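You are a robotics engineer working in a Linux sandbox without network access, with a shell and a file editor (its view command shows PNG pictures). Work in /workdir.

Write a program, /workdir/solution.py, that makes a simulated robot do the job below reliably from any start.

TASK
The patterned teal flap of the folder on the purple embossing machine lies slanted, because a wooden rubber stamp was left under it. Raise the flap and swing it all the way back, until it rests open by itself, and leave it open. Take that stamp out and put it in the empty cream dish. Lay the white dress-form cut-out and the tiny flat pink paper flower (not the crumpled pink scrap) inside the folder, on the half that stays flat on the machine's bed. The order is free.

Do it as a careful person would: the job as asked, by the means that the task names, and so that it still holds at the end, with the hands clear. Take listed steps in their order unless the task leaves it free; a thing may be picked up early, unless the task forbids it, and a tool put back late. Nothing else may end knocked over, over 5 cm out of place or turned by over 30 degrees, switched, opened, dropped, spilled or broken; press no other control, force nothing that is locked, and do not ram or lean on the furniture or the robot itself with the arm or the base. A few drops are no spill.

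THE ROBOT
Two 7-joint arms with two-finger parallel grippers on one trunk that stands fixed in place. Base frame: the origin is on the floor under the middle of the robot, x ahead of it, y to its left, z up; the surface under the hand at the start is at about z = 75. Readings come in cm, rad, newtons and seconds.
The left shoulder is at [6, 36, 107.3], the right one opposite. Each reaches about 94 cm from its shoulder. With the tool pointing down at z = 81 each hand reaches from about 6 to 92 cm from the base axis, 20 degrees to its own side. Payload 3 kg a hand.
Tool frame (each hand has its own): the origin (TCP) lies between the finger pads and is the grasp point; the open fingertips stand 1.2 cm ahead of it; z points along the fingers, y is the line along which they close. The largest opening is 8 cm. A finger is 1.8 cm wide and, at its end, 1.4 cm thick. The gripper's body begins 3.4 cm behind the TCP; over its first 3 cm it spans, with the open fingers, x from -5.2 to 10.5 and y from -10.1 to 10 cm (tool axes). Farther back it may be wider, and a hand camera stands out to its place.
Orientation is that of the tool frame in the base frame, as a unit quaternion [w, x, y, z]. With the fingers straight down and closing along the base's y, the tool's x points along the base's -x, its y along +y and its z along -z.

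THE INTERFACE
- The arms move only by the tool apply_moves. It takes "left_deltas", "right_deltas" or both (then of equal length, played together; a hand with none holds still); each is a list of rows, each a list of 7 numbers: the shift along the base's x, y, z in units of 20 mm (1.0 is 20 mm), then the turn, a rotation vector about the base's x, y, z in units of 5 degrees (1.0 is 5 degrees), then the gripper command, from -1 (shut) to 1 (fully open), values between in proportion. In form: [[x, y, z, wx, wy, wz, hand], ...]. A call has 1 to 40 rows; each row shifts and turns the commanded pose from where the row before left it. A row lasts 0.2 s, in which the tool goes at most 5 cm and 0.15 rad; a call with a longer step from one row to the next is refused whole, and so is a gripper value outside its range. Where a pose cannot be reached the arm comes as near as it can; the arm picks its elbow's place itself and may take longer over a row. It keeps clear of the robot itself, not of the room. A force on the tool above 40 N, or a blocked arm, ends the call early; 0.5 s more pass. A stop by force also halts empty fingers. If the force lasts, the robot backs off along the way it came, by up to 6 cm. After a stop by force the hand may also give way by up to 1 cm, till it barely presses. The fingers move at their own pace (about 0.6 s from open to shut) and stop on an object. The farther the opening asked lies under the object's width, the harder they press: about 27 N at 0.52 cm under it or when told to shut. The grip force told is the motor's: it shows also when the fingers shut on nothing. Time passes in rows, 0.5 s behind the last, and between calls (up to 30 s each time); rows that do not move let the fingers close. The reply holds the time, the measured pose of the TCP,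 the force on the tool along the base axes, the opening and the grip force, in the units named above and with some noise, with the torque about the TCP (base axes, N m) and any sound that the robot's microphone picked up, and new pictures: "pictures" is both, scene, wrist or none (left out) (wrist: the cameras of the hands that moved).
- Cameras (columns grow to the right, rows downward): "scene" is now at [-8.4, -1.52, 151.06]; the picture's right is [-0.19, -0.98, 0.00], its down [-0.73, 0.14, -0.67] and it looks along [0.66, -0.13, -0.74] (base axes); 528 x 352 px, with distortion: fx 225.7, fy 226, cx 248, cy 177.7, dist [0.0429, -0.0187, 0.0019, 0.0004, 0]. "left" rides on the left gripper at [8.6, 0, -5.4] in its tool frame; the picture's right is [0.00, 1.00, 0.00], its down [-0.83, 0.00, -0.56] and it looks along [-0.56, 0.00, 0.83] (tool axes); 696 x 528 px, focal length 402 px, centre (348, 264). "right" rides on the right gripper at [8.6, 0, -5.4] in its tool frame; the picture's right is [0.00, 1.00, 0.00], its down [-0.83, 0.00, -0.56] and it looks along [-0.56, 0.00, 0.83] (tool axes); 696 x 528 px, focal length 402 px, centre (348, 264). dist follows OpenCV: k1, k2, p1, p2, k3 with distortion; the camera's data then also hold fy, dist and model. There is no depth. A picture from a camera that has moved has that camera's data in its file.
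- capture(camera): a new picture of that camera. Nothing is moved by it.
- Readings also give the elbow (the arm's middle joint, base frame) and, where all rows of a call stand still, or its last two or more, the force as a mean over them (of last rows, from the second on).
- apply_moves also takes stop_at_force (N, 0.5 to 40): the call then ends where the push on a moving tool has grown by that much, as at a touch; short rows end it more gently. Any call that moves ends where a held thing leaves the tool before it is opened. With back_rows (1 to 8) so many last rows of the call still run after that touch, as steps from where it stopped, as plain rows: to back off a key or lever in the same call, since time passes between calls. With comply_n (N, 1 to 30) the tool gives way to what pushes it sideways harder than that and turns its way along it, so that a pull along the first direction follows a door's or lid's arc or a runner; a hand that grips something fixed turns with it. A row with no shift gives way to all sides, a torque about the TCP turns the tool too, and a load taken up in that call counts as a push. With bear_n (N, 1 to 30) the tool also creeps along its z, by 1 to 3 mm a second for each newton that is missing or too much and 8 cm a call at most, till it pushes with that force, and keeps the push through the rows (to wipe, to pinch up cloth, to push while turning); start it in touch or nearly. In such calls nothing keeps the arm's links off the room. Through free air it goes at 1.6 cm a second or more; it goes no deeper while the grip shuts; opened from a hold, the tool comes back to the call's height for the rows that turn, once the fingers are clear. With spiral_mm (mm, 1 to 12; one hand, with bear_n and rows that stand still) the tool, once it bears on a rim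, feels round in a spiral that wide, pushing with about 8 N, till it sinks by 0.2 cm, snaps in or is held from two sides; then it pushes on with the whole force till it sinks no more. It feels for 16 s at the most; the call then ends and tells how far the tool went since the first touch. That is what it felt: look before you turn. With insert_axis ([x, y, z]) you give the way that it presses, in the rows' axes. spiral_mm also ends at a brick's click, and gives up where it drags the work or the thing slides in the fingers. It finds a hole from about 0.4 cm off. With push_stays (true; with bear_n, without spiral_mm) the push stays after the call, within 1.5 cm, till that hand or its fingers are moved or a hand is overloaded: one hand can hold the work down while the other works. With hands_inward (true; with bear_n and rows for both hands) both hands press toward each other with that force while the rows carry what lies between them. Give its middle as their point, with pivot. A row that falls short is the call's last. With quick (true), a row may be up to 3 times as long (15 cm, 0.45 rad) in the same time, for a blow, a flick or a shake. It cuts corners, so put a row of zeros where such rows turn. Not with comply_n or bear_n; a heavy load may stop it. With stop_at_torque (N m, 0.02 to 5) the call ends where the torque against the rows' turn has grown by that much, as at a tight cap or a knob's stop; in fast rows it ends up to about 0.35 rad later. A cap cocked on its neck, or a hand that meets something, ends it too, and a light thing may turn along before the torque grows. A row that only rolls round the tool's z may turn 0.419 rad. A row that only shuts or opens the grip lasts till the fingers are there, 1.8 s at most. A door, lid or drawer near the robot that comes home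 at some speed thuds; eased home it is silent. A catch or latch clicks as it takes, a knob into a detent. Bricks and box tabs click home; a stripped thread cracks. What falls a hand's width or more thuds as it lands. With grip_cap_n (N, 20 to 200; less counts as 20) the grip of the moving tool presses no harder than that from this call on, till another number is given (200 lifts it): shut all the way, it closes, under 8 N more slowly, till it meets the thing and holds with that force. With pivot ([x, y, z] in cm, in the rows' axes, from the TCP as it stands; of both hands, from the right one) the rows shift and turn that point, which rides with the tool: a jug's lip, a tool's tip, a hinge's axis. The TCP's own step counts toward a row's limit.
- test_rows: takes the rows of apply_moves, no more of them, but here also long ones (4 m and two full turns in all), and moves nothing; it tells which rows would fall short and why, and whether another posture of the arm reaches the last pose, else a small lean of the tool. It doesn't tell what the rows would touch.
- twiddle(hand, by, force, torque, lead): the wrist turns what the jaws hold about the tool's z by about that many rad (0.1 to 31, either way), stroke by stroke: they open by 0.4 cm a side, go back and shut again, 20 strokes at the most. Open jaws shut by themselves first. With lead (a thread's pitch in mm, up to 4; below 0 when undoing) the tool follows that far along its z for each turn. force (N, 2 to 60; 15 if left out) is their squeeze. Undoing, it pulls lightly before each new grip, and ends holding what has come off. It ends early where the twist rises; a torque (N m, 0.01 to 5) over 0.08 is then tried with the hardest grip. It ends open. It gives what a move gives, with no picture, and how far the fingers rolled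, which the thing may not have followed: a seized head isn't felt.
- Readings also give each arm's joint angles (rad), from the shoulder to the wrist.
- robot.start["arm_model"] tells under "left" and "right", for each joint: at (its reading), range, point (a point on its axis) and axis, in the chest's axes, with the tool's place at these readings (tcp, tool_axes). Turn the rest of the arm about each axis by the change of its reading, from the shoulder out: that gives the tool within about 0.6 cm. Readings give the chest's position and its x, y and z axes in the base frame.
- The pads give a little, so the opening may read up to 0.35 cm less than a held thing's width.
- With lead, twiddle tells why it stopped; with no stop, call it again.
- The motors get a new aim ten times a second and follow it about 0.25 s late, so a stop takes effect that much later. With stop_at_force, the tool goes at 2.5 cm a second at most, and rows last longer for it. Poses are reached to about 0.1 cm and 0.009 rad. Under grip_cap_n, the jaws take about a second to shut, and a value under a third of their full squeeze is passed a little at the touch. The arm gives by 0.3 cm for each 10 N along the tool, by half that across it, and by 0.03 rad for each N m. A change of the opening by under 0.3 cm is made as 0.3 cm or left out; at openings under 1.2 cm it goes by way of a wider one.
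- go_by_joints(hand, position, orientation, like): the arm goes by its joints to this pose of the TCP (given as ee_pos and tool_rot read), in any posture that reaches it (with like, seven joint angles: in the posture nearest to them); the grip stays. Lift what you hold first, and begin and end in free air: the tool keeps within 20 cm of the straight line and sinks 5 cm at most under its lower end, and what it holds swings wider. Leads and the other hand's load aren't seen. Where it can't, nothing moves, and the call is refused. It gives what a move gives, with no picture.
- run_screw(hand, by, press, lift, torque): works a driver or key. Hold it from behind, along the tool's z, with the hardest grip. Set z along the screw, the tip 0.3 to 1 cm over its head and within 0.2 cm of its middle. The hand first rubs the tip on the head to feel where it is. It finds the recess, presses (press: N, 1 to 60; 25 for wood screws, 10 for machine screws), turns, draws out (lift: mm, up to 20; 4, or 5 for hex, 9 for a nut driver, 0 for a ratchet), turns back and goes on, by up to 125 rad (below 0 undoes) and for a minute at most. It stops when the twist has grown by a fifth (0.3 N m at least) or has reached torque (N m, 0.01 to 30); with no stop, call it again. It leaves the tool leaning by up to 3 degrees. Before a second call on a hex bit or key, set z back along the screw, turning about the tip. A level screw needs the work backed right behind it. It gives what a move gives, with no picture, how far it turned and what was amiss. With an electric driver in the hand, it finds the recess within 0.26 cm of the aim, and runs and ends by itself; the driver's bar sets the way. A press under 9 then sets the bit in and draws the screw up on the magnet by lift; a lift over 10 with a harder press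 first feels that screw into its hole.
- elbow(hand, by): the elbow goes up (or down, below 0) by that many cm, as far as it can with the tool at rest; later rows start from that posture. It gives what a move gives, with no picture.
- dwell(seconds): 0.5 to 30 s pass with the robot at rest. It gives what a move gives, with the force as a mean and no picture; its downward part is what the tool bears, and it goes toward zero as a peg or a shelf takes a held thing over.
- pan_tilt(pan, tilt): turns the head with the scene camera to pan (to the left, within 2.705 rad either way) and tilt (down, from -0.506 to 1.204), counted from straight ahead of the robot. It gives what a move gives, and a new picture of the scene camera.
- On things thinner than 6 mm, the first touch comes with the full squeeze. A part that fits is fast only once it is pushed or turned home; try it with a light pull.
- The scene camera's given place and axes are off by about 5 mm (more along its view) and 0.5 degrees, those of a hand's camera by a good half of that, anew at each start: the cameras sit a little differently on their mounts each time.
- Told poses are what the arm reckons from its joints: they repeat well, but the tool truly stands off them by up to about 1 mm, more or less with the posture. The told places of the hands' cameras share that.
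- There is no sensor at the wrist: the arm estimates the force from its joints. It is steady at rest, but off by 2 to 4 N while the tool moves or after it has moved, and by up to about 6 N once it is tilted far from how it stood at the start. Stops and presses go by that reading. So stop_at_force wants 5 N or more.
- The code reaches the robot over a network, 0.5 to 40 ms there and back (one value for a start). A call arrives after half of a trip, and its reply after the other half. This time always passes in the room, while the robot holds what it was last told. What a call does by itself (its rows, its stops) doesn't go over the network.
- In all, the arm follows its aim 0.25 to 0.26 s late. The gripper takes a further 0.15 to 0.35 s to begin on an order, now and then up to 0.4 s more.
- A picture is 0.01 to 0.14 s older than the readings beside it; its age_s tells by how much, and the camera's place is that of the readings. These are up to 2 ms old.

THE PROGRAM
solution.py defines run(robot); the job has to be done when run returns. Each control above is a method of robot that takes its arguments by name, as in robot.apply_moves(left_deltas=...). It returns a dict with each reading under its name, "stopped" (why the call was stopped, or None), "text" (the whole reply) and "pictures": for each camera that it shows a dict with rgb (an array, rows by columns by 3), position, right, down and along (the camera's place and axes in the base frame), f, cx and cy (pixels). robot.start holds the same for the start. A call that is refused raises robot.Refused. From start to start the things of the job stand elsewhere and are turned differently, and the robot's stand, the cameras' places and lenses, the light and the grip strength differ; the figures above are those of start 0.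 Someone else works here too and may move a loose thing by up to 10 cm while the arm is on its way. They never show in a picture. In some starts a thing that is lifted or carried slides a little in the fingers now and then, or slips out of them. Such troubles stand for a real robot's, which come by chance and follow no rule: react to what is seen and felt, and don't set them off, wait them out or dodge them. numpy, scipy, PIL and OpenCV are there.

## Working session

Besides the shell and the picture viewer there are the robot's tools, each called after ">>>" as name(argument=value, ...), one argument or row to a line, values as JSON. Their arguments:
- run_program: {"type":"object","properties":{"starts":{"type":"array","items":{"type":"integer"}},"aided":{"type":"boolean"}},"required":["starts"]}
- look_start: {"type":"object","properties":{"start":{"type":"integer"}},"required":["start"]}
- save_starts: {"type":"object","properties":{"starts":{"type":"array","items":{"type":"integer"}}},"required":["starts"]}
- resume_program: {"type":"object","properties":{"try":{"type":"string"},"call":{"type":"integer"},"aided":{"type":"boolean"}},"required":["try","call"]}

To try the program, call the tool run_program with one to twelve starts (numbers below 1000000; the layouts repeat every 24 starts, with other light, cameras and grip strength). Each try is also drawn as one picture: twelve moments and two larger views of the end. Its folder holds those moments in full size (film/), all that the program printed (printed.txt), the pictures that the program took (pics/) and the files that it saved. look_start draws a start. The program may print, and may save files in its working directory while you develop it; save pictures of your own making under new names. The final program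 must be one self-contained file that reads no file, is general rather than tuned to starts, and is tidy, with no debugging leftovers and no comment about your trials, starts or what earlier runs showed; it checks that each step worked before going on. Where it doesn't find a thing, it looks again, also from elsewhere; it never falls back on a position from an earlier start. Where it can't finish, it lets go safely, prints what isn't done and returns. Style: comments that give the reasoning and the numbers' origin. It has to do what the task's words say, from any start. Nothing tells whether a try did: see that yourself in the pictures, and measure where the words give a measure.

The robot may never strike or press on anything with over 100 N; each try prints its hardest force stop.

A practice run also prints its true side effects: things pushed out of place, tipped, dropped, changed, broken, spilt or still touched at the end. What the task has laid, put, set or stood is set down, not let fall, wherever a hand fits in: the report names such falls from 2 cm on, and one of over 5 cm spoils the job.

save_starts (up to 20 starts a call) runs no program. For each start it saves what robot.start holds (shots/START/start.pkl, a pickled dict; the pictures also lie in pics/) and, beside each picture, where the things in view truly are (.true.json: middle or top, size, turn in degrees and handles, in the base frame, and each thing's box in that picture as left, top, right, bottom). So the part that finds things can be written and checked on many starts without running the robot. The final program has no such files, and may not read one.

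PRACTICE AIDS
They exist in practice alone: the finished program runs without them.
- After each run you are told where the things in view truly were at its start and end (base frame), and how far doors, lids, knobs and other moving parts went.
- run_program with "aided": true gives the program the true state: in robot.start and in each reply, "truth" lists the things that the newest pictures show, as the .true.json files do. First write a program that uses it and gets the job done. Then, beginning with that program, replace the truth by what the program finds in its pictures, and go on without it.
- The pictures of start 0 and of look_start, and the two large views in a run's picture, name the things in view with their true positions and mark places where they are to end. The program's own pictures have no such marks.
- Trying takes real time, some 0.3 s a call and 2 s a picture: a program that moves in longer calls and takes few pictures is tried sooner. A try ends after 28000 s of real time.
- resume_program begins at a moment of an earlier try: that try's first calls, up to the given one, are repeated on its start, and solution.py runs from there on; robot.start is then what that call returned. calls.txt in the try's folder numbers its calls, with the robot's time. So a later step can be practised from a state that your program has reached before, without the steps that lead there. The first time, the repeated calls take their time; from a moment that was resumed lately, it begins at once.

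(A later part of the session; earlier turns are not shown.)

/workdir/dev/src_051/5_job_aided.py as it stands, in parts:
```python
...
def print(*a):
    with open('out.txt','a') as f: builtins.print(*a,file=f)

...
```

>>> run_program(
  starts=[124,125,126,127,128,129,130,131,132,133,134,135],
)

```text
start 124: the program ran to its end; ended at 299 s after 110 calls; force stops 0; side effects: none; picture: runs/053_start124/film.png
truly, at the start (base frame, cm): embossing folder lid middle [81.1, 2.8, 81.4], turned to 20.5 degrees (shut 0.0, open 150.0); rubber stamp middle [80.9, -0.5, 80.2], turned -90.0 degrees; dish top [71.0, 19.7, 75.7], turned -161.0 degrees; chipboard dress form middle [56.8, 0.0, 75.2], turned -90.0 degrees; embossing folder top [80.9, 2.5, 78.9], turned -90.0 degrees; paper flower middle [56.0, 8.0, 75.3], turned -90.0 degrees; punch lever middle [66.8, -17.5, 80.6], turned to -0.0 degrees (shut 0.0, open 20.0); punch ram middle [66.5, -17.5, 78.6], slid to -0.0 (shut 0.0, open 1.6); circle punch middle [63.5, -19.5, 77.5], turned -90.0 degrees; card strip middle [60.5, -8.5, 75.0], turned -86.0 degrees; bead tub middle [58.0, 19.0, 77.8], turned -90.0 degrees; card kit pack middle [66.2, -32.9, 75.6], turned -110.0 degrees; paper pad middle [61.4, -35.4, 75.2], turned -110.0 degrees; cream rosette middle [73.6, -32.7, 76.7]; crumpled paper scrap middle [80.4, -13.8, 76.0]; bead dish middle [71.0, 19.7, 76.6], turned -161.0 degrees
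truly, at the end (base frame, cm): embossing folder lid middle [81.1, 14.9, 82.4], turned to 150.0 degrees (shut 0.0, open 150.0); rubber stamp middle [71.2, 19.8, 77.4], turned -178.0 degrees; dish top [71.1, 19.7, 75.7], turned -161.0 degrees; chipboard dress form middle [78.8, -0.4, 79.0], turned -90.0 degrees; embossing folder top [80.9, 2.5, 78.9], turned -90.0 degrees; paper flower middle [76.8, 4.8, 79.1], turned -66.0 degrees; card blank middle [40.0, -40.0, 75.0], turned -90.0 degrees; bead tub middle [58.0, 19.0, 77.8], turned -90.0 degrees; paper pad middle [61.4, -35.4, 75.2], turned -110.0 degrees; punch lever middle [66.8, -17.5, 80.6], turned to -0.0 degrees (shut 0.0, open 20.0); card kit pack middle [66.2, -32.9, 75.6], turned -110.0 degrees; punch ram middle [66.5, -17.5, 78.6], slid to -0.0 (shut 0.0, open 1.6); circle punch middle [63.5, -19.5, 77.5], turned -90.0 degrees; bead dish middle [71.1, 19.7, 76.6], turned -161.0 degrees; card strip middle [60.5, -8.5, 75.0], turned -86.0 degrees; cream rosette middle [73.6, -32.7, 76.7]
truly, parts that move: embossing folder lid turns from 0 (shut) to 150 (open) degrees: 20.5 at the start, 20 to 150 on the way, 150 at the end; punch lever turns from 0 (shut) to 20 (open) degrees: -0 at the start, -0 to -0 on the way, -0 at the end; punch ram slides from 0 (shut) to 16 (open) mm: -0 at the start, -0 to -0 on the way, -0 at the end; embosser bed slides from 0 (shut) to 228 (open) mm: -0 at the start, -0 to 0.2 on the way, 0.2 at the end; embosser crank turns from 0 (shut) to 360 (open) degrees: 0 at the start, 0 to 1.1 on the way, 1.1 at the end; embosser roller turns from 0 (shut) to 360 (open) degrees: 0 at the start, 0 to 0.5 on the way, 0.5 at the end
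Done: the flap lies open, the stamp is in the dish, the form and the flower are in the folder.

start 125: the program ran to its end; ended at 278 s after 106 calls; force stops 0; side effects: none; picture: runs/053_start125/film.png
truly, at the start (base frame, cm): embossing folder lid middle [81.1, -7.2, 81.4], turned to 20.5 degrees (shut 0.0, open 150.0); rubber stamp middle [80.9, -10.5, 80.2], turned -90.0 degrees; dish top [66.6, 8.8, 75.7], turned -178.0 degrees; chipboard dress form middle [56.8, -10.0, 75.2], turned -90.0 degrees; embossing folder top [80.9, -7.5, 78.9], turned -90.0 degrees; paper flower middle [56.0, -2.0, 75.3], turned -90.0 degrees; punch lever middle [66.8, -27.5, 80.6], turned to -0.0 degrees (shut 0.0, open 20.0); card strip middle [60.5, -18.5, 75.0], turned -86.0 degrees; circle punch middle [63.5, -29.5, 77.5], turned -90.0 degrees; bead tub middle [58.0, 9.0, 77.8], turned -90.0 degrees; bead dish middle [66.6, 8.8, 76.6], turned -178.0 degrees; card kit pack middle [66.2, -42.9, 75.6], turned -109.0 degrees; crumpled paper scrap middle [80.4, -23.8, 76.0]; embosser bed middle [81.1, -7.5, 78.5], slid to -0.0 (shut 0.0, open 22.8)
truly, at the end (base frame, cm): embossing folder lid middle [81.1, 4.9, 82.4], turned to 150.0 degrees (shut 0.0, open 150.0); rubber stamp middle [66.6, 8.6, 77.4], turned -91.0 degrees; dish top [66.6, 8.8, 75.7], turned -178.0 degrees; chipboard dress form middle [78.8, -10.3, 79.0], turned -90.0 degrees; embossing folder top [80.9, -7.5, 78.9], turned -90.0 degrees; paper flower middle [77.0, -5.4, 79.1], turned -69.0 degrees; punch lever middle [66.8, -27.5, 80.6], turned to -0.0 degrees (shut 0.0, open 20.0); circle punch middle [63.5, -29.5, 77.5], turned -90.0 degrees; card strip middle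 [60.5, -18.5, 75.0], turned -86.0 degrees; card blank middle [40.0, -50.0, 75.0], turned -90.0 degrees; bead tub middle [58.0, 9.0, 77.8], turned -90.0 degrees; paper pad middle [61.4, -45.4, 75.2], turned -109.0 degrees; card kit pack middle [66.2, -42.9, 75.6], turned -109.0 degrees; bead dish middle [66.6, 8.8, 76.6], turned -178.0 degrees; cream rosette middle [73.6, -42.7, 76.7]; blush rosette middle [77.2, -46.0, 78.6]
truly, parts that move: embossing folder lid turns from 0 (shut) to 150 (open) degrees: 20.5 at the start, 20.5 to 150 on the way, 150 at the end; punch lever turns from 0 (shut) to 20 (open) degrees: -0 at the start, -0 to -0 on the way, -0 at the end; embosser bed slides from 0 (shut) to 228 (open) mm: -0 at the start, -0 to -0 on the way, 0 at the end; embosser crank turns from 0 (shut) to 360 (open) degrees: -0 at the start, -0 to -0 on the way, 0 at the end; embosser roller turns from 0 (shut) to 360 (open) degrees: -0 at the start, -0 to -0 on the way, 0 at the end; punch ram slides from 0 (shut) to 16 (open) mm: -0 at the start, -0 to -0 on the way, -0 at the end
Done: the flap lies open, the stamp is in the dish, the form and the flower are in the folder.

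start 126: the program ran to its end; ended at 357 s after 126 calls; force stops 0; side effects: none; picture: runs/053_start126/film.png
truly, at the start (base frame, cm): embossing folder lid middle [76.1, 2.8, 81.4], turned to 20.5 degrees (shut 0.0, open 150.0); rubber stamp middle [75.9, -0.5, 80.2], turned -90.0 degrees; dish top [68.5, 20.2, 75.7], turned 69.0 degrees; chipboard dress form middle [51.8, 0.0, 75.2], turned -90.0 degrees; embossing folder top [75.9, 2.5, 78.9], turned -90.0 degrees; paper flower middle [51.0, 8.0, 75.3], turned -90.0 degrees; punch lever middle [61.8, -17.5, 80.6], turned to -0.0 degrees (shut 0.0, open 20.0); embosser crank middle [88.5, -10.2, 87.7], turned to -0.0 degrees (shut 0.0, open 360.0); circle punch middle [58.5, -19.5, 77.5], turned -90.0 degrees; cream rosette middle [68.6, -32.7, 76.7]; crumpled paper scrap middle [75.4, -13.8, 76.0]; blush rosette middle [72.2, -36.0, 78.6]; pearl paint cap middle [78.2, -40.8, 83.2], turned 10.0 degrees; card kit pack middle [61.2, -32.9, 75.6], turned -110.0 degrees; pearl paint cap middle [76.3, -42.8, 83.2], turned -30.0 degrees; powder jar lid middle [72.8, -37.0, 77.6], turned -90.0 degrees
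truly, at the end (base frame, cm): embossing folder lid middle [76.1, 14.9, 82.4], turned to 150.0 degrees (shut 0.0, open 150.0); rubber stamp middle [68.6, 20.1, 77.4], turned 134.0 degrees; dish top [68.5, 20.2, 75.7], turned 70.0 degrees; chipboard dress form middle [74.1, -0.3, 79.0], turned -90.0 degrees; embossing folder top [75.9, 2.5, 78.9], turned -90.0 degrees; paper flower middle [72.0, 4.7, 79.1], turned -68.0 degrees; bead tub middle [53.0, 19.0, 77.8], turned -90.0 degrees; punch lever middle [61.8, -17.5, 80.6], turned to -0.0 degrees (shut 0.0, open 20.0); paper pad middle [56.4, -35.4, 75.2], turned -110.0 degrees; card kit pack middle [61.2, -32.9, 75.6], turned -110.0 degrees; punch ram middle [61.5, -17.5, 78.6], slid to -0.0 (shut 0.0, open 1.6); card blank middle [35.0, -40.0, 75.0], turned -90.0 degrees; circle punch middle [58.5, -19.5, 77.5], turned -90.0 degrees; cream rosette middle [68.6, -32.7, 76.7]; blush rosette middle [72.2, -36.0, 78.6]; bead dish middle [68.5, 20.2, 76.6], turned 70.0 degrees
truly, parts that move: embossing folder lid turns from 0 (shut) to 150 (open) degrees: 20.5 at the start, 18.2 to 150 on the way, 150 at the end; punch lever turns from 0 (shut) to 20 (open) degrees: -0 at the start, -0 to -0 on the way, -0 at the end; embosser crank turns from 0 (shut) to 360 (open) degrees: -0 at the start, -0 to -0 on the way, 0 at the end; embosser bed slides from 0 (shut) to 228 (open) mm: -0 at the start, -0 to -0 on the way, 0 at the end; punch ram slides from 0 (shut) to 16 (open) mm: -0 at the start, -0 to -0 on the way, -0 at the end; embosser roller turns from 0 (shut) to 360 (open) degrees: -0 at the start, -0 to -0 on the way, 0 at the end
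Done: the flap lies open, the stamp is in the dish, the form and the flower are in the folder.

start 127: the program ran to its end; ended at 274 s after 104 calls; force stops 1, the hardest at 40 N; side effects: none; picture: runs/053_start127/film.png
truly, at the start (base frame, cm): embossing folder lid middle [81.1, -12.2, 81.4], turned to 20.5 degrees (shut 0.0, open 150.0); rubber stamp middle [80.9, -15.5, 80.2], turned -90.0 degrees; dish top [75.3, 3.6, 75.7], turned 93.0 degrees; chipboard dress form middle [56.8, -15.0, 75.2], turned -90.0 degrees; embossing folder top [80.9, -12.5, 78.9], turned -90.0 degrees; paper flower middle [56.0, -7.0, 75.3], turned -90.0 degrees; punch lever middle [66.8, -32.5, 80.6], turned to -0.0 degrees (shut 0.0, open 20.0); bead tub middle [58.0, 4.0, 77.8], turned -90.0 degrees; circle punch middle [63.5, -34.5, 77.5], turned -90.0 degrees; bead dish middle [75.3, 3.6, 76.6], turned 93.0 degrees; card kit pack middle [66.2, -47.9, 75.6], turned -110.0 degrees; paper pad middle [61.4, -50.4, 75.2], turned -110.0 degrees; cream rosette middle [73.6, -47.7, 76.7]; card strip middle [60.5, -23.5, 75.0], turned -86.0 degrees; blush rosette middle [77.2, -51.0, 78.6]; powder jar lid middle [77.8, -52.0, 77.6], turned -90.0 degrees
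truly, at the end (base frame, cm): embossing folder lid middle [81.1, -0.1, 82.4], turned to 150.0 degrees (shut 0.0, open 150.0); rubber stamp middle [75.2, 3.6, 77.4], turned -136.0 degrees; dish top [75.3, 3.6, 75.7], turned 93.0 degrees; chipboard dress form middle [79.0, -15.3, 79.0], turned -90.0 degrees; embossing folder top [80.9, -12.5, 78.9], turned -90.0 degrees; paper flower middle [74.8, -10.5, 79.1], turned -52.0 degrees; punch lever middle [66.8, -32.5, 80.6], turned to -0.0 degrees (shut 0.0, open 20.0); card strip middle [60.5, -23.5, 75.0], turned -86.0 degrees; circle punch middle [63.5, -34.5, 77.5], turned -90.0 degrees; paper pad middle [61.4, -50.4, 75.2], turned -110.0 degrees; card blank middle [40.0, -55.0, 75.0], turned -90.0 degrees; bead tub middle [58.0, 4.0, 77.8], turned -90.0 degrees; card kit pack middle [66.2, -47.9, 75.6], turned -110.0 degrees; cream rosette middle [73.6, -47.7, 76.7]; crumpled paper scrap middle [80.4, -28.8, 76.0]
truly, parts that move: embossing folder lid turns from 0 (shut) to 150 (open) degrees: 20.5 at the start, 20.5 to 150 on the way, 150 at the end; punch lever turns from 0 (shut) to 20 (open) degrees: -0 at the start, -0 to -0 on the way, -0 at the end; embosser bed slides from 0 (shut) to 228 (open) mm: -0 at the start, -0 to -0 on the way, -0 at the end; embosser crank turns from 0 (shut) to 360 (open) degrees: -0 at the start, -0 to -0 on the way, -0 at the end; embosser roller turns from 0 (shut) to 360 (open) degrees: -0 at the start, -0 to -0 on the way, -0 at the end; punch ram slides from 0 (shut) to 16 (open) mm: -0 at the start, -0 to -0 on the way, -0 at the end
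Done: the flap lies open, the stamp is in the dish, the form and the flower are in the folder.

start 128: the program ran to its end; ended at 274 s after 108 calls; force stops 0; side effects: none; picture: runs/053_start128/film.png
truly, at the start (base frame, cm): embossing folder lid middle [81.1, 7.8, 81.4], turned to 20.5 degrees (shut 0.0, open 150.0); rubber stamp middle [80.9, 4.5, 80.2], turned -90.0 degrees; dish top [65.3, 13.8, 75.7], turned 173.0 degrees; chipboard dress form middle [56.8, 5.0, 75.2], turned -90.0 degrees; embossing folder top [80.9, 7.5, 78.9], turned -90.0 degrees; paper flower middle [56.0, 13.0, 75.3], turned -90.0 degrees; punch lever middle [66.8, -12.5, 80.6], turned to -0.0 degrees (shut 0.0, open 20.0); bead tub middle [58.0, 24.0, 77.8], turned -90.0 degrees; circle punch middle [63.5, -14.5, 77.5], turned -90.0 degrees; card strip middle [60.5, -3.5, 75.0], turned -86.0 degrees; card kit pack middle [66.2, -27.9, 75.6], turned -110.0 degrees; embosser crank middle [93.5, -5.2, 87.7], turned to -0.0 degrees (shut 0.0, open 360.0); crumpled paper scrap middle [80.4, -8.8, 76.0]; cream rosette middle [73.6, -27.7, 76.7]; bead dish middle [65.3, 13.8, 76.6], turned 173.0 degrees; paper pad middle [61.4, -30.4, 75.2], turned -110.0 degrees
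truly, at the end (base frame, cm): embossing folder lid middle [81.1, 19.9, 82.4], turned to 150.0 degrees (shut 0.0, open 150.0); rubber stamp middle [65.3, 13.6, 77.4], turned -88.0 degrees; dish top [65.3, 13.8, 75.7], turned 172.0 degrees; chipboard dress form middle [78.4, 4.5, 79.0], turned -91.0 degrees; embossing folder top [80.9, 7.5, 78.9], turned -90.0 degrees; paper flower middle [77.1, 9.6, 79.1], turned -65.0 degrees; bead tub middle [58.0, 24.0, 77.8], turned -90.0 degrees; card blank middle [40.0, -35.0, 75.0], turned -90.0 degrees; paper pad middle [61.4, -30.4, 75.2], turned -110.0 degrees; card kit pack middle [66.2, -27.9, 75.6], turned -110.0 degrees; punch lever middle [66.8, -12.5, 80.6], turned to -0.0 degrees (shut 0.0, open 20.0); punch ram middle [66.5, -12.5, 78.6], slid to -0.0 (shut 0.0, open 1.6); bead dish middle [65.3, 13.8, 76.6], turned 172.0 degrees; circle punch middle [63.5, -14.5, 77.5], turned -90.0 degrees; cream rosette middle [73.6, -27.7, 76.7]; blush rosette middle [77.2, -31.0, 78.6]
truly, parts that move: embossing folder lid turns from 0 (shut) to 150 (open) degrees: 20.5 at the start, 20.5 to 150 on the way, 150 at the end; punch lever turns from 0 (shut) to 20 (open) degrees: -0 at the start, -0 to -0 on the way, -0 at the end; embosser crank turns from 0 (shut) to 360 (open) degrees: -0 at the start, -0 to -0 on the way, 0 at the end; embosser bed slides from 0 (shut) to 228 (open) mm: -0 at the start, -0 to -0 on the way, 0 at the end; punch ram slides from 0 (shut) to 16 (open) mm: -0 at the start, -0 to -0 on the way, -0 at the end; embosser roller turns from 0 (shut) to 360 (open) degrees: -0 at the start, -0 to -0 on the way, 0 at the end
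Done: the flap lies open, the stamp is in the dish, the form and the flower are in the folder.

start 129: the program ran to its end; ended at 286 s after 106 calls; force stops 0; side effects: none; picture: runs/053_start129/film.png
truly, at the start (base frame, cm): embossing folder lid middle [81.1, -2.2, 81.4], turned to 20.5 degrees (shut 0.0, open 150.0); rubber stamp middle [80.9, -5.5, 80.2], turned -90.0 degrees; dish top [70.2, 15.0, 75.7], turned 6.0 degrees; chipboard dress form middle [56.8, -5.0, 75.2], turned -90.0 degrees; embossing folder top [80.9, -2.5, 78.9], turned -90.0 degrees; paper flower middle [56.0, 3.0, 75.3], turned -90.0 degrees; punch lever middle [66.8, -22.5, 80.6], turned to -0.0 degrees (shut 0.0, open 20.0); bead tub middle [58.0, 14.0, 77.8], turned -90.0 degrees; circle punch middle [63.5, -24.5, 77.5], turned -90.0 degrees; card strip middle [60.5, -13.5, 75.0], turned -86.0 degrees; bead dish middle [70.2, 15.0, 76.6], turned 6.0 degrees; card kit pack middle [66.2, -37.9, 75.6], turned -110.0 degrees; paper pad middle [61.4, -40.4, 75.2], turned -110.0 degrees; cream rosette middle [73.6, -37.7, 76.7]; crumpled paper scrap middle [80.4, -18.8, 76.0]; blush rosette middle [77.2, -41.0, 78.6]
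truly, at the end (base frame, cm): embossing folder lid middle [81.1, 9.9, 82.4], turned to 150.0 degrees (shut 0.0, open 150.0); rubber stamp middle [70.4, 14.9, 77.5], turned -135.0 degrees; dish top [70.2, 15.0, 75.7], turned 6.0 degrees; chipboard dress form middle [79.1, -5.3, 79.0], turned -90.0 degrees; embossing folder top [80.9, -2.5, 78.9], turned -90.0 degrees; paper flower middle [77.1, -0.2, 79.1], turned -65.0 degrees; punch lever middle [66.8, -22.5, 80.6], turned to -0.0 degrees (shut 0.0, open 20.0); card blank middle [40.0, -45.0, 75.0], turned -90.0 degrees; bead tub middle [58.0, 14.0, 77.8], turned -90.0 degrees; punch ram middle [66.5, -22.5, 78.6], slid to -0.0 (shut 0.0, open 1.6); paper pad middle [61.4, -40.4, 75.2], turned -110.0 degrees; circle punch middle [63.5, -24.5, 77.5], turned -90.0 degrees; card kit pack middle [66.2, -37.9, 75.6], turned -110.0 degrees; card strip middle [60.5, -13.5, 75.0], turned -86.0 degrees; cream rosette middle [73.6, -37.7, 76.7]; bead dish middle [70.2, 15.0, 76.6], turned 6.0 degrees
truly, parts that move: embossing folder lid turns from 0 (shut) to 150 (open) degrees: 20.5 at the start, 20.5 to 150 on the way, 150 at the end; punch lever turns from 0 (shut) to 20 (open) degrees: -0 at the start, -0 to -0 on the way, -0 at the end; embosser bed slides from 0 (shut) to 228 (open) mm: -0 at the start, -0 to -0 on the way, 0 at the end; embosser crank turns from 0 (shut) to 360 (open) degrees: -0 at the start, -0 to -0 on the way, 0 at the end; embosser roller turns from 0 (shut) to 360 (open) degrees: -0 at the start, -0 to -0 on the way, 0 at the end; punch ram slides from 0 (shut) to 16 (open) mm: -0 at the start, -0 to -0 on the way, -0 at the end
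Done: the flap lies open, the stamp is in the dish, the form and the flower are in the folder.

start 130: the program ran to its end; ended at 300 s after 110 calls; force stops 0; side effects: none; picture: runs/053_start130/film.png
truly, at the start (base frame, cm): embossing folder lid middle [76.1, 2.8, 81.4], turned to 20.5 degrees (shut 0.0, open 150.0); rubber stamp middle [75.9, -0.5, 80.2], turned -90.0 degrees; dish top [68.3, 19.9, 75.7], turned 82.0 degrees; chipboard dress form middle [51.8, 0.0, 75.2], turned -90.0 degrees; embossing folder top [75.9, 2.5, 78.9], turned -90.0 degrees; punch lever middle [61.8, -17.5, 80.6], turned to -0.0 degrees (shut 0.0, open 20.0); pearl paint cap middle [78.2, -40.8, 83.2], turned 10.0 degrees; pearl paint cap middle [76.3, -42.8, 83.2], turned -30.0 degrees; blush rosette middle [72.2, -36.0, 78.6]; cream rosette middle [68.6, -32.7, 76.7]; powder jar lid middle [72.8, -37.0, 77.6], turned -90.0 degrees; circle punch middle [58.5, -19.5, 77.5], turned -90.0 degrees; pearl paint cap middle [80.7, -42.2, 83.2], turned -70.0 degrees; card kit pack middle [61.2, -32.9, 75.6], turned -110.0 degrees; pearl paint cap middle [77.8, -45.2, 83.2], turned 85.0 degrees; embossing powder jar middle [72.8, -37.0, 76.6], turned -90.0 degrees
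truly, at the end (base frame, cm): embossing folder lid middle [76.1, 14.9, 82.4], turned to 150.0 degrees (shut 0.0, open 150.0); rubber stamp middle [68.4, 19.9, 77.4], turned -122.0 degrees; dish top [68.3, 19.9, 75.7], turned 82.0 degrees; chipboard dress form middle [73.9, -0.4, 79.0], turned -91.0 degrees; embossing folder top [75.9, 2.5, 78.9], turned -90.0 degrees; paper flower middle [71.8, 4.5, 79.1], turned -65.0 degrees; bead tub middle [53.0, 19.0, 77.8], turned -90.0 degrees; punch lever middle [61.8, -17.5, 80.6], turned to -0.0 degrees (shut 0.0, open 20.0); paper pad middle [56.4, -35.4, 75.2], turned -110.0 degrees; punch ram middle [61.5, -17.5, 78.6], slid to -0.0 (shut 0.0, open 1.6); card kit pack middle [61.2, -32.9, 75.6], turned -110.0 degrees; card blank middle [35.0, -40.0, 75.0], turned -90.0 degrees; circle punch middle [58.5, -19.5, 77.5], turned -90.0 degrees; cream rosette middle [68.6, -32.7, 76.7]; bead dish middle [68.3, 19.9, 76.6], turned 82.0 degrees; blush rosette middle [72.2, -36.0, 78.6]
truly, parts that move: embossing folder lid turns from 0 (shut) to 150 (open) degrees: 20.5 at the start, 20.1 to 150 on the way, 150 at the end; punch lever turns from 0 (shut) to 20 (open) degrees: -0 at the start, -0 to -0 on the way, -0 at the end; embosser bed slides from 0 (shut) to 228 (open) mm: -0 at the start, -0 to -0 on the way, 0 at the end; punch ram slides from 0 (shut) to 16 (open) mm: -0 at the start, -0 to -0 on the way, -0 at the end; embosser crank turns from 0 (shut) to 360 (open) degrees: -0 at the start, -0 to 0.3 on the way, 0.3 at the end; embosser roller turns from 0 (shut) to 360 (open) degrees: -0 at the start, -0 to 0.1 on the way, 0.1 at the end
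Done: the flap lies open, the stamp is in the dish, the form and the flower are in the folder.

start 131: the program ran to its end; ended at 300 s after 108 calls; force stops 0; side effects: none; picture: runs/053_start131/film.png
truly, at the start (base frame, cm): embossing folder lid middle [81.1, -2.2, 81.4], turned to 20.5 degrees (shut 0.0, open 150.0); rubber stamp middle [80.9, -5.5, 80.2], turned -90.0 degrees; dish top [69.7, 15.5, 75.7], turned 123.0 degrees; chipboard dress form middle [56.8, -5.0, 75.2], turned -90.0 degrees; embossing folder top [80.9, -2.5, 78.9], turned -90.0 degrees; paper flower middle [56.0, 3.0, 75.3], turned -90.0 degrees; bead tub middle [58.0, 14.0, 77.8], turned -90.0 degrees; bead dish middle [69.7, 15.5, 76.6], turned 123.0 degrees; punch lever middle [66.8, -22.5, 80.6], turned to -0.0 degrees (shut 0.0, open 20.0); circle punch middle [63.5, -24.5, 77.5], turned -90.0 degrees; card strip middle [60.5, -13.5, 75.0], turned -86.0 degrees; paper pad middle [61.4, -40.4, 75.2], turned -110.0 degrees; card kit pack middle [66.2, -37.9, 75.6], turned -110.0 degrees; cream rosette middle [73.6, -37.7, 76.7]; card blank middle [40.0, -45.0, 75.0], turned -90.0 degrees; blush rosette middle [77.2, -41.0, 78.6]
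truly, at the end (base frame, cm): embossing folder lid middle [81.1, 9.9, 82.4], turned to 150.0 degrees (shut 0.0, open 150.0); rubber stamp middle [69.6, 15.3, 77.4], turned 59.0 degrees; dish top [69.7, 15.5, 75.7], turned 123.0 degrees; chipboard dress form middle [79.1, -5.3, 79.0], turned -90.0 degrees; embossing folder top [80.9, -2.5, 78.9], turned -90.0 degrees; paper flower middle [76.8, -0.4, 79.1], turned -67.0 degrees; punch lever middle [66.8, -22.5, 80.6], turned to -0.0 degrees (shut 0.0, open 20.0); bead tub middle [58.0, 14.0, 77.8], turned -90.0 degrees; card blank middle [40.0, -45.0, 75.0], turned -90.0 degrees; punch ram middle [66.5, -22.5, 78.6], slid to -0.0 (shut 0.0, open 1.6); paper pad middle [61.4, -40.4, 75.2], turned -110.0 degrees; circle punch middle [63.5, -24.5, 77.5], turned -90.0 degrees; card kit pack middle [66.2, -37.9, 75.6], turned -110.0 degrees; card strip middle [60.5, -13.5, 75.0], turned -86.0 degrees; bead dish middle [69.7, 15.5, 76.6], turned 123.0 degrees; cream rosette middle [73.6, -37.7, 76.7]
truly, parts that move: embossing folder lid turns from 0 (shut) to 150 (open) degrees: 20.5 at the start, 20 to 150 on the way, 150 at the end; punch lever turns from 0 (shut) to 20 (open) degrees: -0 at the start, -0 to -0 on the way, -0 at the end; embosser bed slides from 0 (shut) to 228 (open) mm: -0 at the start, -0 to -0 on the way, 0 at the end; embosser crank turns from 0 (shut) to 360 (open) degrees: -0 at the start, -0 to -0 on the way, 0 at the end; punch ram slides from 0 (shut) to 16 (open) mm: -0 at the start, -0 to -0 on the way, -0 at the end; embosser roller turns from 0 (shut) to 360 (open) degrees: -0 at the start, -0 to -0 on the way, 0 at the end
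Done: the flap lies open, the stamp is in the dish, the form and the flower are in the folder.

start 132: the program ran to its end; ended at 299 s after 107 calls; force stops 0; side effects: none; picture: runs/053_start132/film.png
truly, at the start (base frame, cm): embossing folder lid middle [76.1, -2.2, 81.4], turned to 20.5 degrees (shut 0.0, open 150.0); rubber stamp middle [75.9, -5.5, 80.2], turned -90.0 degrees; dish top [66.3, 15.1, 75.7], turned -125.0 degrees; chipboard dress form middle [51.8, -5.0, 75.2], turned -90.0 degrees; embossing folder top [75.9, -2.5, 78.9], turned -90.0 degrees; paper flower middle [51.0, 3.0, 75.3], turned -90.0 degrees; punch lever middle [61.8, -22.5, 80.6], turned to -0.0 degrees (shut 0.0, open 20.0); circle punch middle [58.5, -24.5, 77.5], turned -90.0 degrees; card strip middle [55.5, -13.5, 75.0], turned -86.0 degrees; card kit pack middle [61.2, -37.9, 75.6], turned -110.0 degrees; paper pad middle [56.4, -40.4, 75.2], turned -110.0 degrees; cream rosette middle [68.6, -37.7, 76.7]; blush rosette middle [72.2, -41.0, 78.6]; crumpled paper scrap middle [75.4, -18.8, 76.0]; powder jar lid middle [72.8, -42.0, 77.6], turned -90.0 degrees; bead dish middle [66.3, 15.1, 76.6], turned -125.0 degrees
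truly, at the end (base frame, cm): embossing folder lid middle [76.1, 9.9, 82.4], turned to 150.0 degrees (shut 0.0, open 150.0); rubber stamp middle [66.2, 15.0, 77.4], turned -120.0 degrees; dish top [66.3, 15.1, 75.7], turned -125.0 degrees; chipboard dress form middle [73.9, -5.3, 79.0], turned -91.0 degrees; embossing folder top [75.9, -2.5, 78.9], turned -90.0 degrees; paper flower middle [71.9, -0.2, 79.1], turned -65.0 degrees; punch lever middle [61.8, -22.5, 80.6], turned to -0.0 degrees (shut 0.0, open 20.0); punch ram middle [61.5, -22.5, 78.6], slid to -0.0 (shut 0.0, open 1.6); bead tub middle [53.0, 14.0, 77.8], turned -90.0 degrees; circle punch middle [58.5, -24.5, 77.5], turned -90.0 degrees; paper pad middle [56.4, -40.4, 75.2], turned -110.0 degrees; card kit pack middle [61.2, -37.9, 75.6], turned -110.0 degrees; card blank middle [35.0, -45.0, 75.0], turned -90.0 degrees; card strip middle [55.5, -13.5, 75.0], turned -86.0 degrees; cream rosette middle [68.6, -37.7, 76.7]; bead dish middle [66.3, 15.1, 76.6], turned -125.0 degrees
truly, parts that move: embossing folder lid turns from 0 (shut) to 150 (open) degrees: 20.5 at the start, 20.5 to 150 on the way, 150 at the end; punch lever turns from 0 (shut) to 20 (open) degrees: -0 at the start, -0 to -0 on the way, -0 at the end; embosser bed slides from 0 (shut) to 228 (open) mm: -0 at the start, -0 to -0 on the way, 0 at the end; punch ram slides from 0 (shut) to 16 (open) mm: -0 at the start, -0 to -0 on the way, -0 at the end; embosser roller turns from 0 (shut) to 360 (open) degrees: -0 at the start, -0 to -0 on the way, 0 at the end; embosser crank turns from 0 (shut) to 360 (open) degrees: -0 at the start, -0 to -0 on the way, 0 at the end
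Done: the flap lies open, the stamp is in the dish, the form and the flower are in the folder.

start 133: the program ran to its end; ended at 323 s after 124 calls; force stops 0; side effects: none; picture: runs/053_start133/film.png
truly, at the start (base frame, cm): embossing folder lid middle [76.1, -7.2, 81.4], turned to 20.5 degrees (shut 0.0, open 150.0); rubber stamp middle [75.9, -10.5, 80.2], turned -90.0 degrees; dish top [65.2, 10.0, 75.7], turned -82.0 degrees; chipboard dress form middle [51.8, -10.0, 75.2], turned -90.0 degrees; embossing folder top [75.9, -7.5, 78.9], turned -90.0 degrees; bead dish middle [65.2, 10.0, 76.6], turned -82.0 degrees; bead tub middle [53.0, 9.0, 77.8], turned -90.0 degrees; punch lever middle [61.8, -27.5, 80.6], turned to -0.0 degrees (shut 0.0, open 20.0); embosser crank middle [88.5, -20.2, 87.7], turned to -0.0 degrees (shut 0.0, open 360.0); circle punch middle [58.5, -29.5, 77.5], turned -90.0 degrees; embosser bed middle [76.1, -7.5, 78.5], slid to -0.0 (shut 0.0, open 22.8); crumpled paper scrap middle [75.4, -23.8, 76.0]; card strip middle [55.5, -18.5, 75.0], turned -86.0 degrees; cream rosette middle [68.6, -42.7, 76.7]; blush rosette middle [72.2, -46.0, 78.6]; pearl paint cap middle [78.2, -50.8, 83.2], turned 10.0 degrees
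truly, at the end (base frame, cm): embossing folder lid middle [76.1, 4.9, 82.4], turned to 150.0 degrees (shut 0.0, open 150.0); rubber stamp middle [65.1, 9.8, 77.4], turned -106.0 degrees; dish top [65.2, 10.0, 75.7], turned -82.0 degrees; chipboard dress form middle [74.1, -10.4, 79.0], turned -89.0 degrees; embossing folder top [75.9, -7.5, 78.9], turned -90.0 degrees; paper flower middle [71.9, -5.3, 79.1], turned -67.0 degrees; punch lever middle [61.8, -27.5, 80.6], turned to -0.0 degrees (shut 0.0, open 20.0); circle punch middle [58.5, -29.5, 77.5], turned -90.0 degrees; card strip middle [55.5, -18.5, 75.0], turned -86.0 degrees; paper pad middle [56.4, -45.4, 75.2], turned -110.0 degrees; bead tub middle [53.0, 9.0, 77.8], turned -90.0 degrees; card kit pack middle [61.2, -42.9, 75.6], turned -110.0 degrees; card blank middle [35.0, -50.0, 75.0], turned -90.0 degrees; cream rosette middle [68.6, -42.7, 76.7]; bead dish middle [65.2, 10.0, 76.6], turned -82.0 degrees; blush rosette middle [72.2, -46.0, 78.6]
truly, parts that move: embossing folder lid turns from 0 (shut) to 150 (open) degrees: 20.5 at the start, 20.5 to 150 on the way, 150 at the end; punch lever turns from 0 (shut) to 20 (open) degrees: -0 at the start, -0 to -0 on the way, -0 at the end; embosser crank turns from 0 (shut) to 360 (open) degrees: -0 at the start, -0 to -0 on the way, 0 at the end; embosser bed slides from 0 (shut) to 228 (open) mm: -0 at the start, -0 to -0 on the way, 0 at the end; punch ram slides from 0 (shut) to 16 (open) mm: -0 at the start, -0 to -0 on the way, -0 at the end; embosser roller turns from 0 (shut) to 360 (open) degrees: -0 at the start, -0 to -0 on the way, 0 at the end
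Done: the flap lies open, the stamp is in the dish, the form and the flower are in the folder.

start 134: the program ran to its end; ended at 290 s after 108 calls; force stops 0; side effects: none; picture: runs/053_start134/film.png
truly, at the start (base frame, cm): embossing folder lid middle [81.1, -2.2, 81.4], turned to 20.5 degrees (shut 0.0, open 150.0); rubber stamp middle [80.9, -5.5, 80.2], turned -90.0 degrees; dish top [70.6, 14.9, 75.7], turned 25.0 degrees; chipboard dress form middle [56.8, -5.0, 75.2], turned -90.0 degrees; embossing folder top [80.9, -2.5, 78.9], turned -90.0 degrees; paper flower middle [56.0, 3.0, 75.3], turned -90.0 degrees; bead tub middle [58.0, 14.0, 77.8], turned -90.0 degrees; punch lever middle [66.8, -22.5, 80.6], turned to -0.0 degrees (shut 0.0, open 20.0); bead dish middle [70.6, 14.9, 76.6], turned 25.0 degrees; circle punch middle [63.5, -24.5, 77.5], turned -90.0 degrees; card kit pack middle [66.2, -37.9, 75.6], turned -110.0 degrees; paper pad middle [61.4, -40.4, 75.2], turned -110.0 degrees; cream rosette middle [73.6, -37.7, 76.7]; blush rosette middle [77.2, -41.0, 78.6]; pearl paint cap middle [81.3, -47.8, 83.2], turned -30.0 degrees; pearl paint cap middle [83.2, -45.8, 83.2], turned 10.0 degrees
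truly, at the end (base frame, cm): embossing folder lid middle [81.1, 9.9, 82.4], turned to 150.0 degrees (shut 0.0, open 150.0); rubber stamp middle [70.4, 14.7, 77.4], turned -125.0 degrees; dish top [70.6, 14.9, 75.7], turned 25.0 degrees; chipboard dress form middle [79.1, -5.2, 79.0], turned -91.0 degrees; embossing folder top [80.9, -2.5, 78.9], turned -90.0 degrees; paper flower middle [77.0, -0.2, 79.1], turned -69.0 degrees; punch lever middle [66.8, -22.5, 80.6], turned to -0.0 degrees (shut 0.0, open 20.0); card blank middle [40.0, -45.0, 75.0], turned -90.0 degrees; bead tub middle [58.0, 14.0, 77.8], turned -90.0 degrees; punch ram middle [66.5, -22.5, 78.6], slid to -0.0 (shut 0.0, open 1.6); paper pad middle [61.4, -40.4, 75.2], turned -110.0 degrees; circle punch middle [63.5, -24.5, 77.5], turned -90.0 degrees; card kit pack middle [66.2, -37.9, 75.6], turned -110.0 degrees; card strip middle [60.5, -13.5, 75.0], turned -86.0 degrees; cream rosette middle [73.6, -37.7, 76.7]; bead dish middle [70.6, 14.9, 76.6], turned 25.0 degrees
truly, parts that move: embossing folder lid turns from 0 (shut) to 150 (open) degrees: 20.5 at the start, 20.5 to 150 on the way, 150 at the end; punch lever turns from 0 (shut) to 20 (open) degrees: -0 at the start, -0 to -0 on the way, -0 at the end; embosser bed slides from 0 (shut) to 228 (open) mm: -0 at the start, -0 to -0 on the way, 0 at the end; embosser crank turns from 0 (shut) to 360 (open) degrees: -0 at the start, -0 to -0 on the way, 0 at the end; punch ram slides from 0 (shut) to 16 (open) mm: -0 at the start, -0 to -0 on the way, -0 at the end; embosser roller turns from 0 (shut) to 360 (open) degrees: -0 at the start, -0 to -0 on the way, 0 at the end
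Done: the flap lies open, the stamp is in the dish, the form and the flower are in the folder.

start 135: the program ran to its end; ended at 284 s after 106 calls; force stops 0; side effects: none; picture: runs/053_start135/film.png
truly, at the start (base frame, cm): embossing folder lid middle [76.1, -2.2, 81.4], turned to 20.5 degrees (shut 0.0, open 150.0); rubber stamp middle [75.9, -5.5, 80.2], turned -90.0 degrees; dish top [66.5, 15.8, 75.7], turned 176.0 degrees; chipboard dress form middle [51.8, -5.0, 75.2], turned -90.0 degrees; embossing folder top [75.9, -2.5, 78.9], turned -90.0 degrees; paper flower middle [51.0, 3.0, 75.3], turned -90.0 degrees; punch lever middle [61.8, -22.5, 80.6], turned to -0.0 degrees (shut 0.0, open 20.0); bead dish middle [66.5, 15.8, 76.6], turned 176.0 degrees; card strip middle [55.5, -13.5, 75.0], turned -86.0 degrees; bead tub middle [53.0, 14.0, 77.8], turned -90.0 degrees; circle punch middle [58.5, -24.5, 77.5], turned -90.0 degrees; crumpled paper scrap middle [75.4, -18.8, 76.0]; embosser bed middle [76.1, -2.5, 78.5], slid to -0.0 (shut 0.0, open 22.8); card kit pack middle [61.2, -37.9, 75.6], turned -110.0 degrees; embosser crank middle [88.5, -15.2, 87.7], turned to -0.0 degrees (shut 0.0, open 360.0); paper pad middle [56.4, -40.4, 75.2], turned -110.0 degrees
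truly, at the end (base frame, cm): embossing folder lid middle [76.1, 9.9, 82.4], turned to 150.0 degrees (shut 0.0, open 150.0); rubber stamp middle [66.4, 15.7, 77.4], turned -120.0 degrees; dish top [66.5, 15.8, 75.7], turned 176.0 degrees; chipboard dress form middle [74.2, -5.2, 79.0], turned -90.0 degrees; embossing folder top [75.9, -2.5, 78.9], turned -90.0 degrees; paper flower middle [72.0, -0.2, 79.1], turned -67.0 degrees; punch lever middle [61.8, -22.5, 80.6], turned to -0.0 degrees (shut 0.0, open 20.0); punch ram middle [61.5, -22.5, 78.6], slid to -0.0 (shut 0.0, open 1.6); bead tub middle [53.0, 14.0, 77.8], turned -90.0 degrees; paper pad middle [56.4, -40.4, 75.2], turned -110.0 degrees; circle punch middle [58.5, -24.5, 77.5], turned -90.0 degrees; card kit pack middle [61.2, -37.9, 75.6], turned -110.0 degrees; card blank middle [35.0, -45.0, 75.0], turned -90.0 degrees; card strip middle [55.5, -13.5, 75.0], turned -86.0 degrees; cream rosette middle [68.6, -37.7, 76.7]; bead dish middle [66.5, 15.8, 76.6], turned 176.0 degrees
truly, parts that move: embossing folder lid turns from 0 (shut) to 150 (open) degrees: 20.5 at the start, 20.5 to 150 on the way, 150 at the end; punch lever turns from 0 (shut) to 20 (open) degrees: -0 at the start, -0 to -0 on the way, -0 at the end; embosser bed slides from 0 (shut) to 228 (open) mm: -0 at the start, -0 to -0 on the way, 0 at the end; embosser crank turns from 0 (shut) to 360 (open) degrees: -0 at the start, -0 to -0 on the way, 0 at the end; embosser roller turns from 0 (shut) to 360 (open) degrees: -0 at the start, -0 to -0 on the way, 0 at the end; punch ram slides from 0 (shut) to 16 (open) mm: -0 at the start, -0 to -0 on the way, -0 at the end
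Done: the flap lies open, the stamp is in the dish, the form and the flower are in the folder.
```

View /workdir/runs/053_start127/film.png

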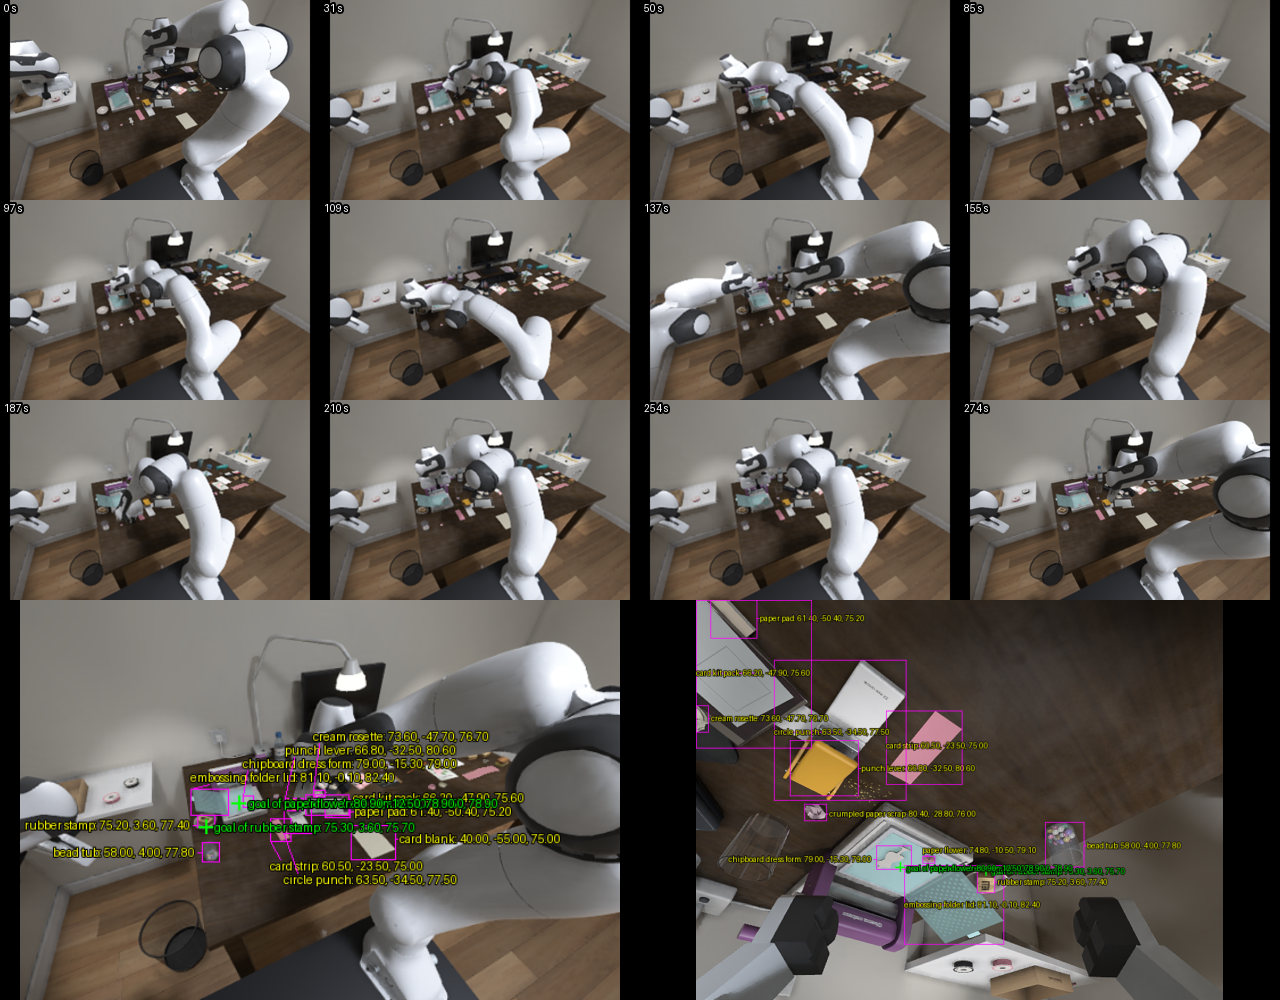

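```bash
cd /workdir; tail -32 runs/053_start127/calls.txt | cut -c1-260; ls runs/053_start127; cat runs/053_start127/printed.txt | tail -3
```

```text
73 193.6 s apply_moves
74 194.4 s apply_moves
75 197.4 s apply_moves
76 198.2 s apply_moves
77 199.5 s apply_moves
78 201.0 s apply_moves
79 203.0 s apply_moves
80 205.7 s apply_moves
81 205.8 s capture
82 207.8 s apply_moves
83 207.8 s capture
84 209.6 s apply_moves
85 209.6 s capture
86 227.7 s apply_moves
87 227.8 s capture
88 229.8 s apply_moves
89 232.6 s apply_moves
90 236.4 s apply_moves
91 237.1 s apply_moves
92 238.7 s apply_moves
93 240.3 s apply_moves
94 243.1 s apply_moves
95 244.2 s apply_moves
96 245.3 s apply_moves
97 247.2 s apply_moves
98 250.4 s apply_moves
99 250.4 s capture
100 252.4 s apply_moves
101 252.5 s capture
102 254.3 s apply_moves
103 254.3 s capture
104 274.4 s apply_moves
calls.txt
film
film.png
pics
printed.txt
solution.py
Done: the flap lies open, the stamp is in the dish, the form and the flower are in the folder.
```

```bash
cd /workdir; ls runs/053_start127/pics | tail -8; python3 - <<'E'
from PIL import Image
import glob
f=sorted(glob.glob('runs/053_start127/pics/*.png'))[-1]
im=Image.open(f); print(f, im.size)
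im.resize((1044,792)).save('dev/a.png')
E
cat runs/053_start127/calls.txt | sed -n 40,73p | tr '\n' ';'
```

```text
108_right.json
108_right.png
121_right.json
121_right.png
123_right.json
123_right.png
126_right.json
126_right.png
runs/053_start127/pics/126_right.png (696, 528)
40 110.7 s apply_moves;41 112.0 s apply_moves;42 115.4 s apply_moves;43 115.4 s capture;44 117.4 s apply_moves;45 117.5 s capture;46 119.2 s apply_moves;47 119.3 s capture;48 128.8 s apply_moves;49 133.0 s apply_moves;50 134.5 s apply_moves;51 136.9 s apply_moves;52 138.7 s apply_moves;53 141.5 s apply_moves;54 142.9 s apply_moves;55 145.3 s apply_moves;56 146.7 s apply_moves;57 148.2 s apply_moves;58 152.0 s apply_moves;59 154.9 s apply_moves;60 155.0 s capture;61 157.0 s apply_moves;62 157.0 s capture;63 158.8 s apply_moves;64 158.8 s capture;65 176.5 s apply_moves;66 176.5 s capture;67 180.2 s apply_moves;68 183.0 s apply_moves;69 186.6 s apply_moves;70 187.3 s apply_moves;71 188.8 s apply_moves;72 190.7 s apply_moves;73 193.6 s apply_moves;
```

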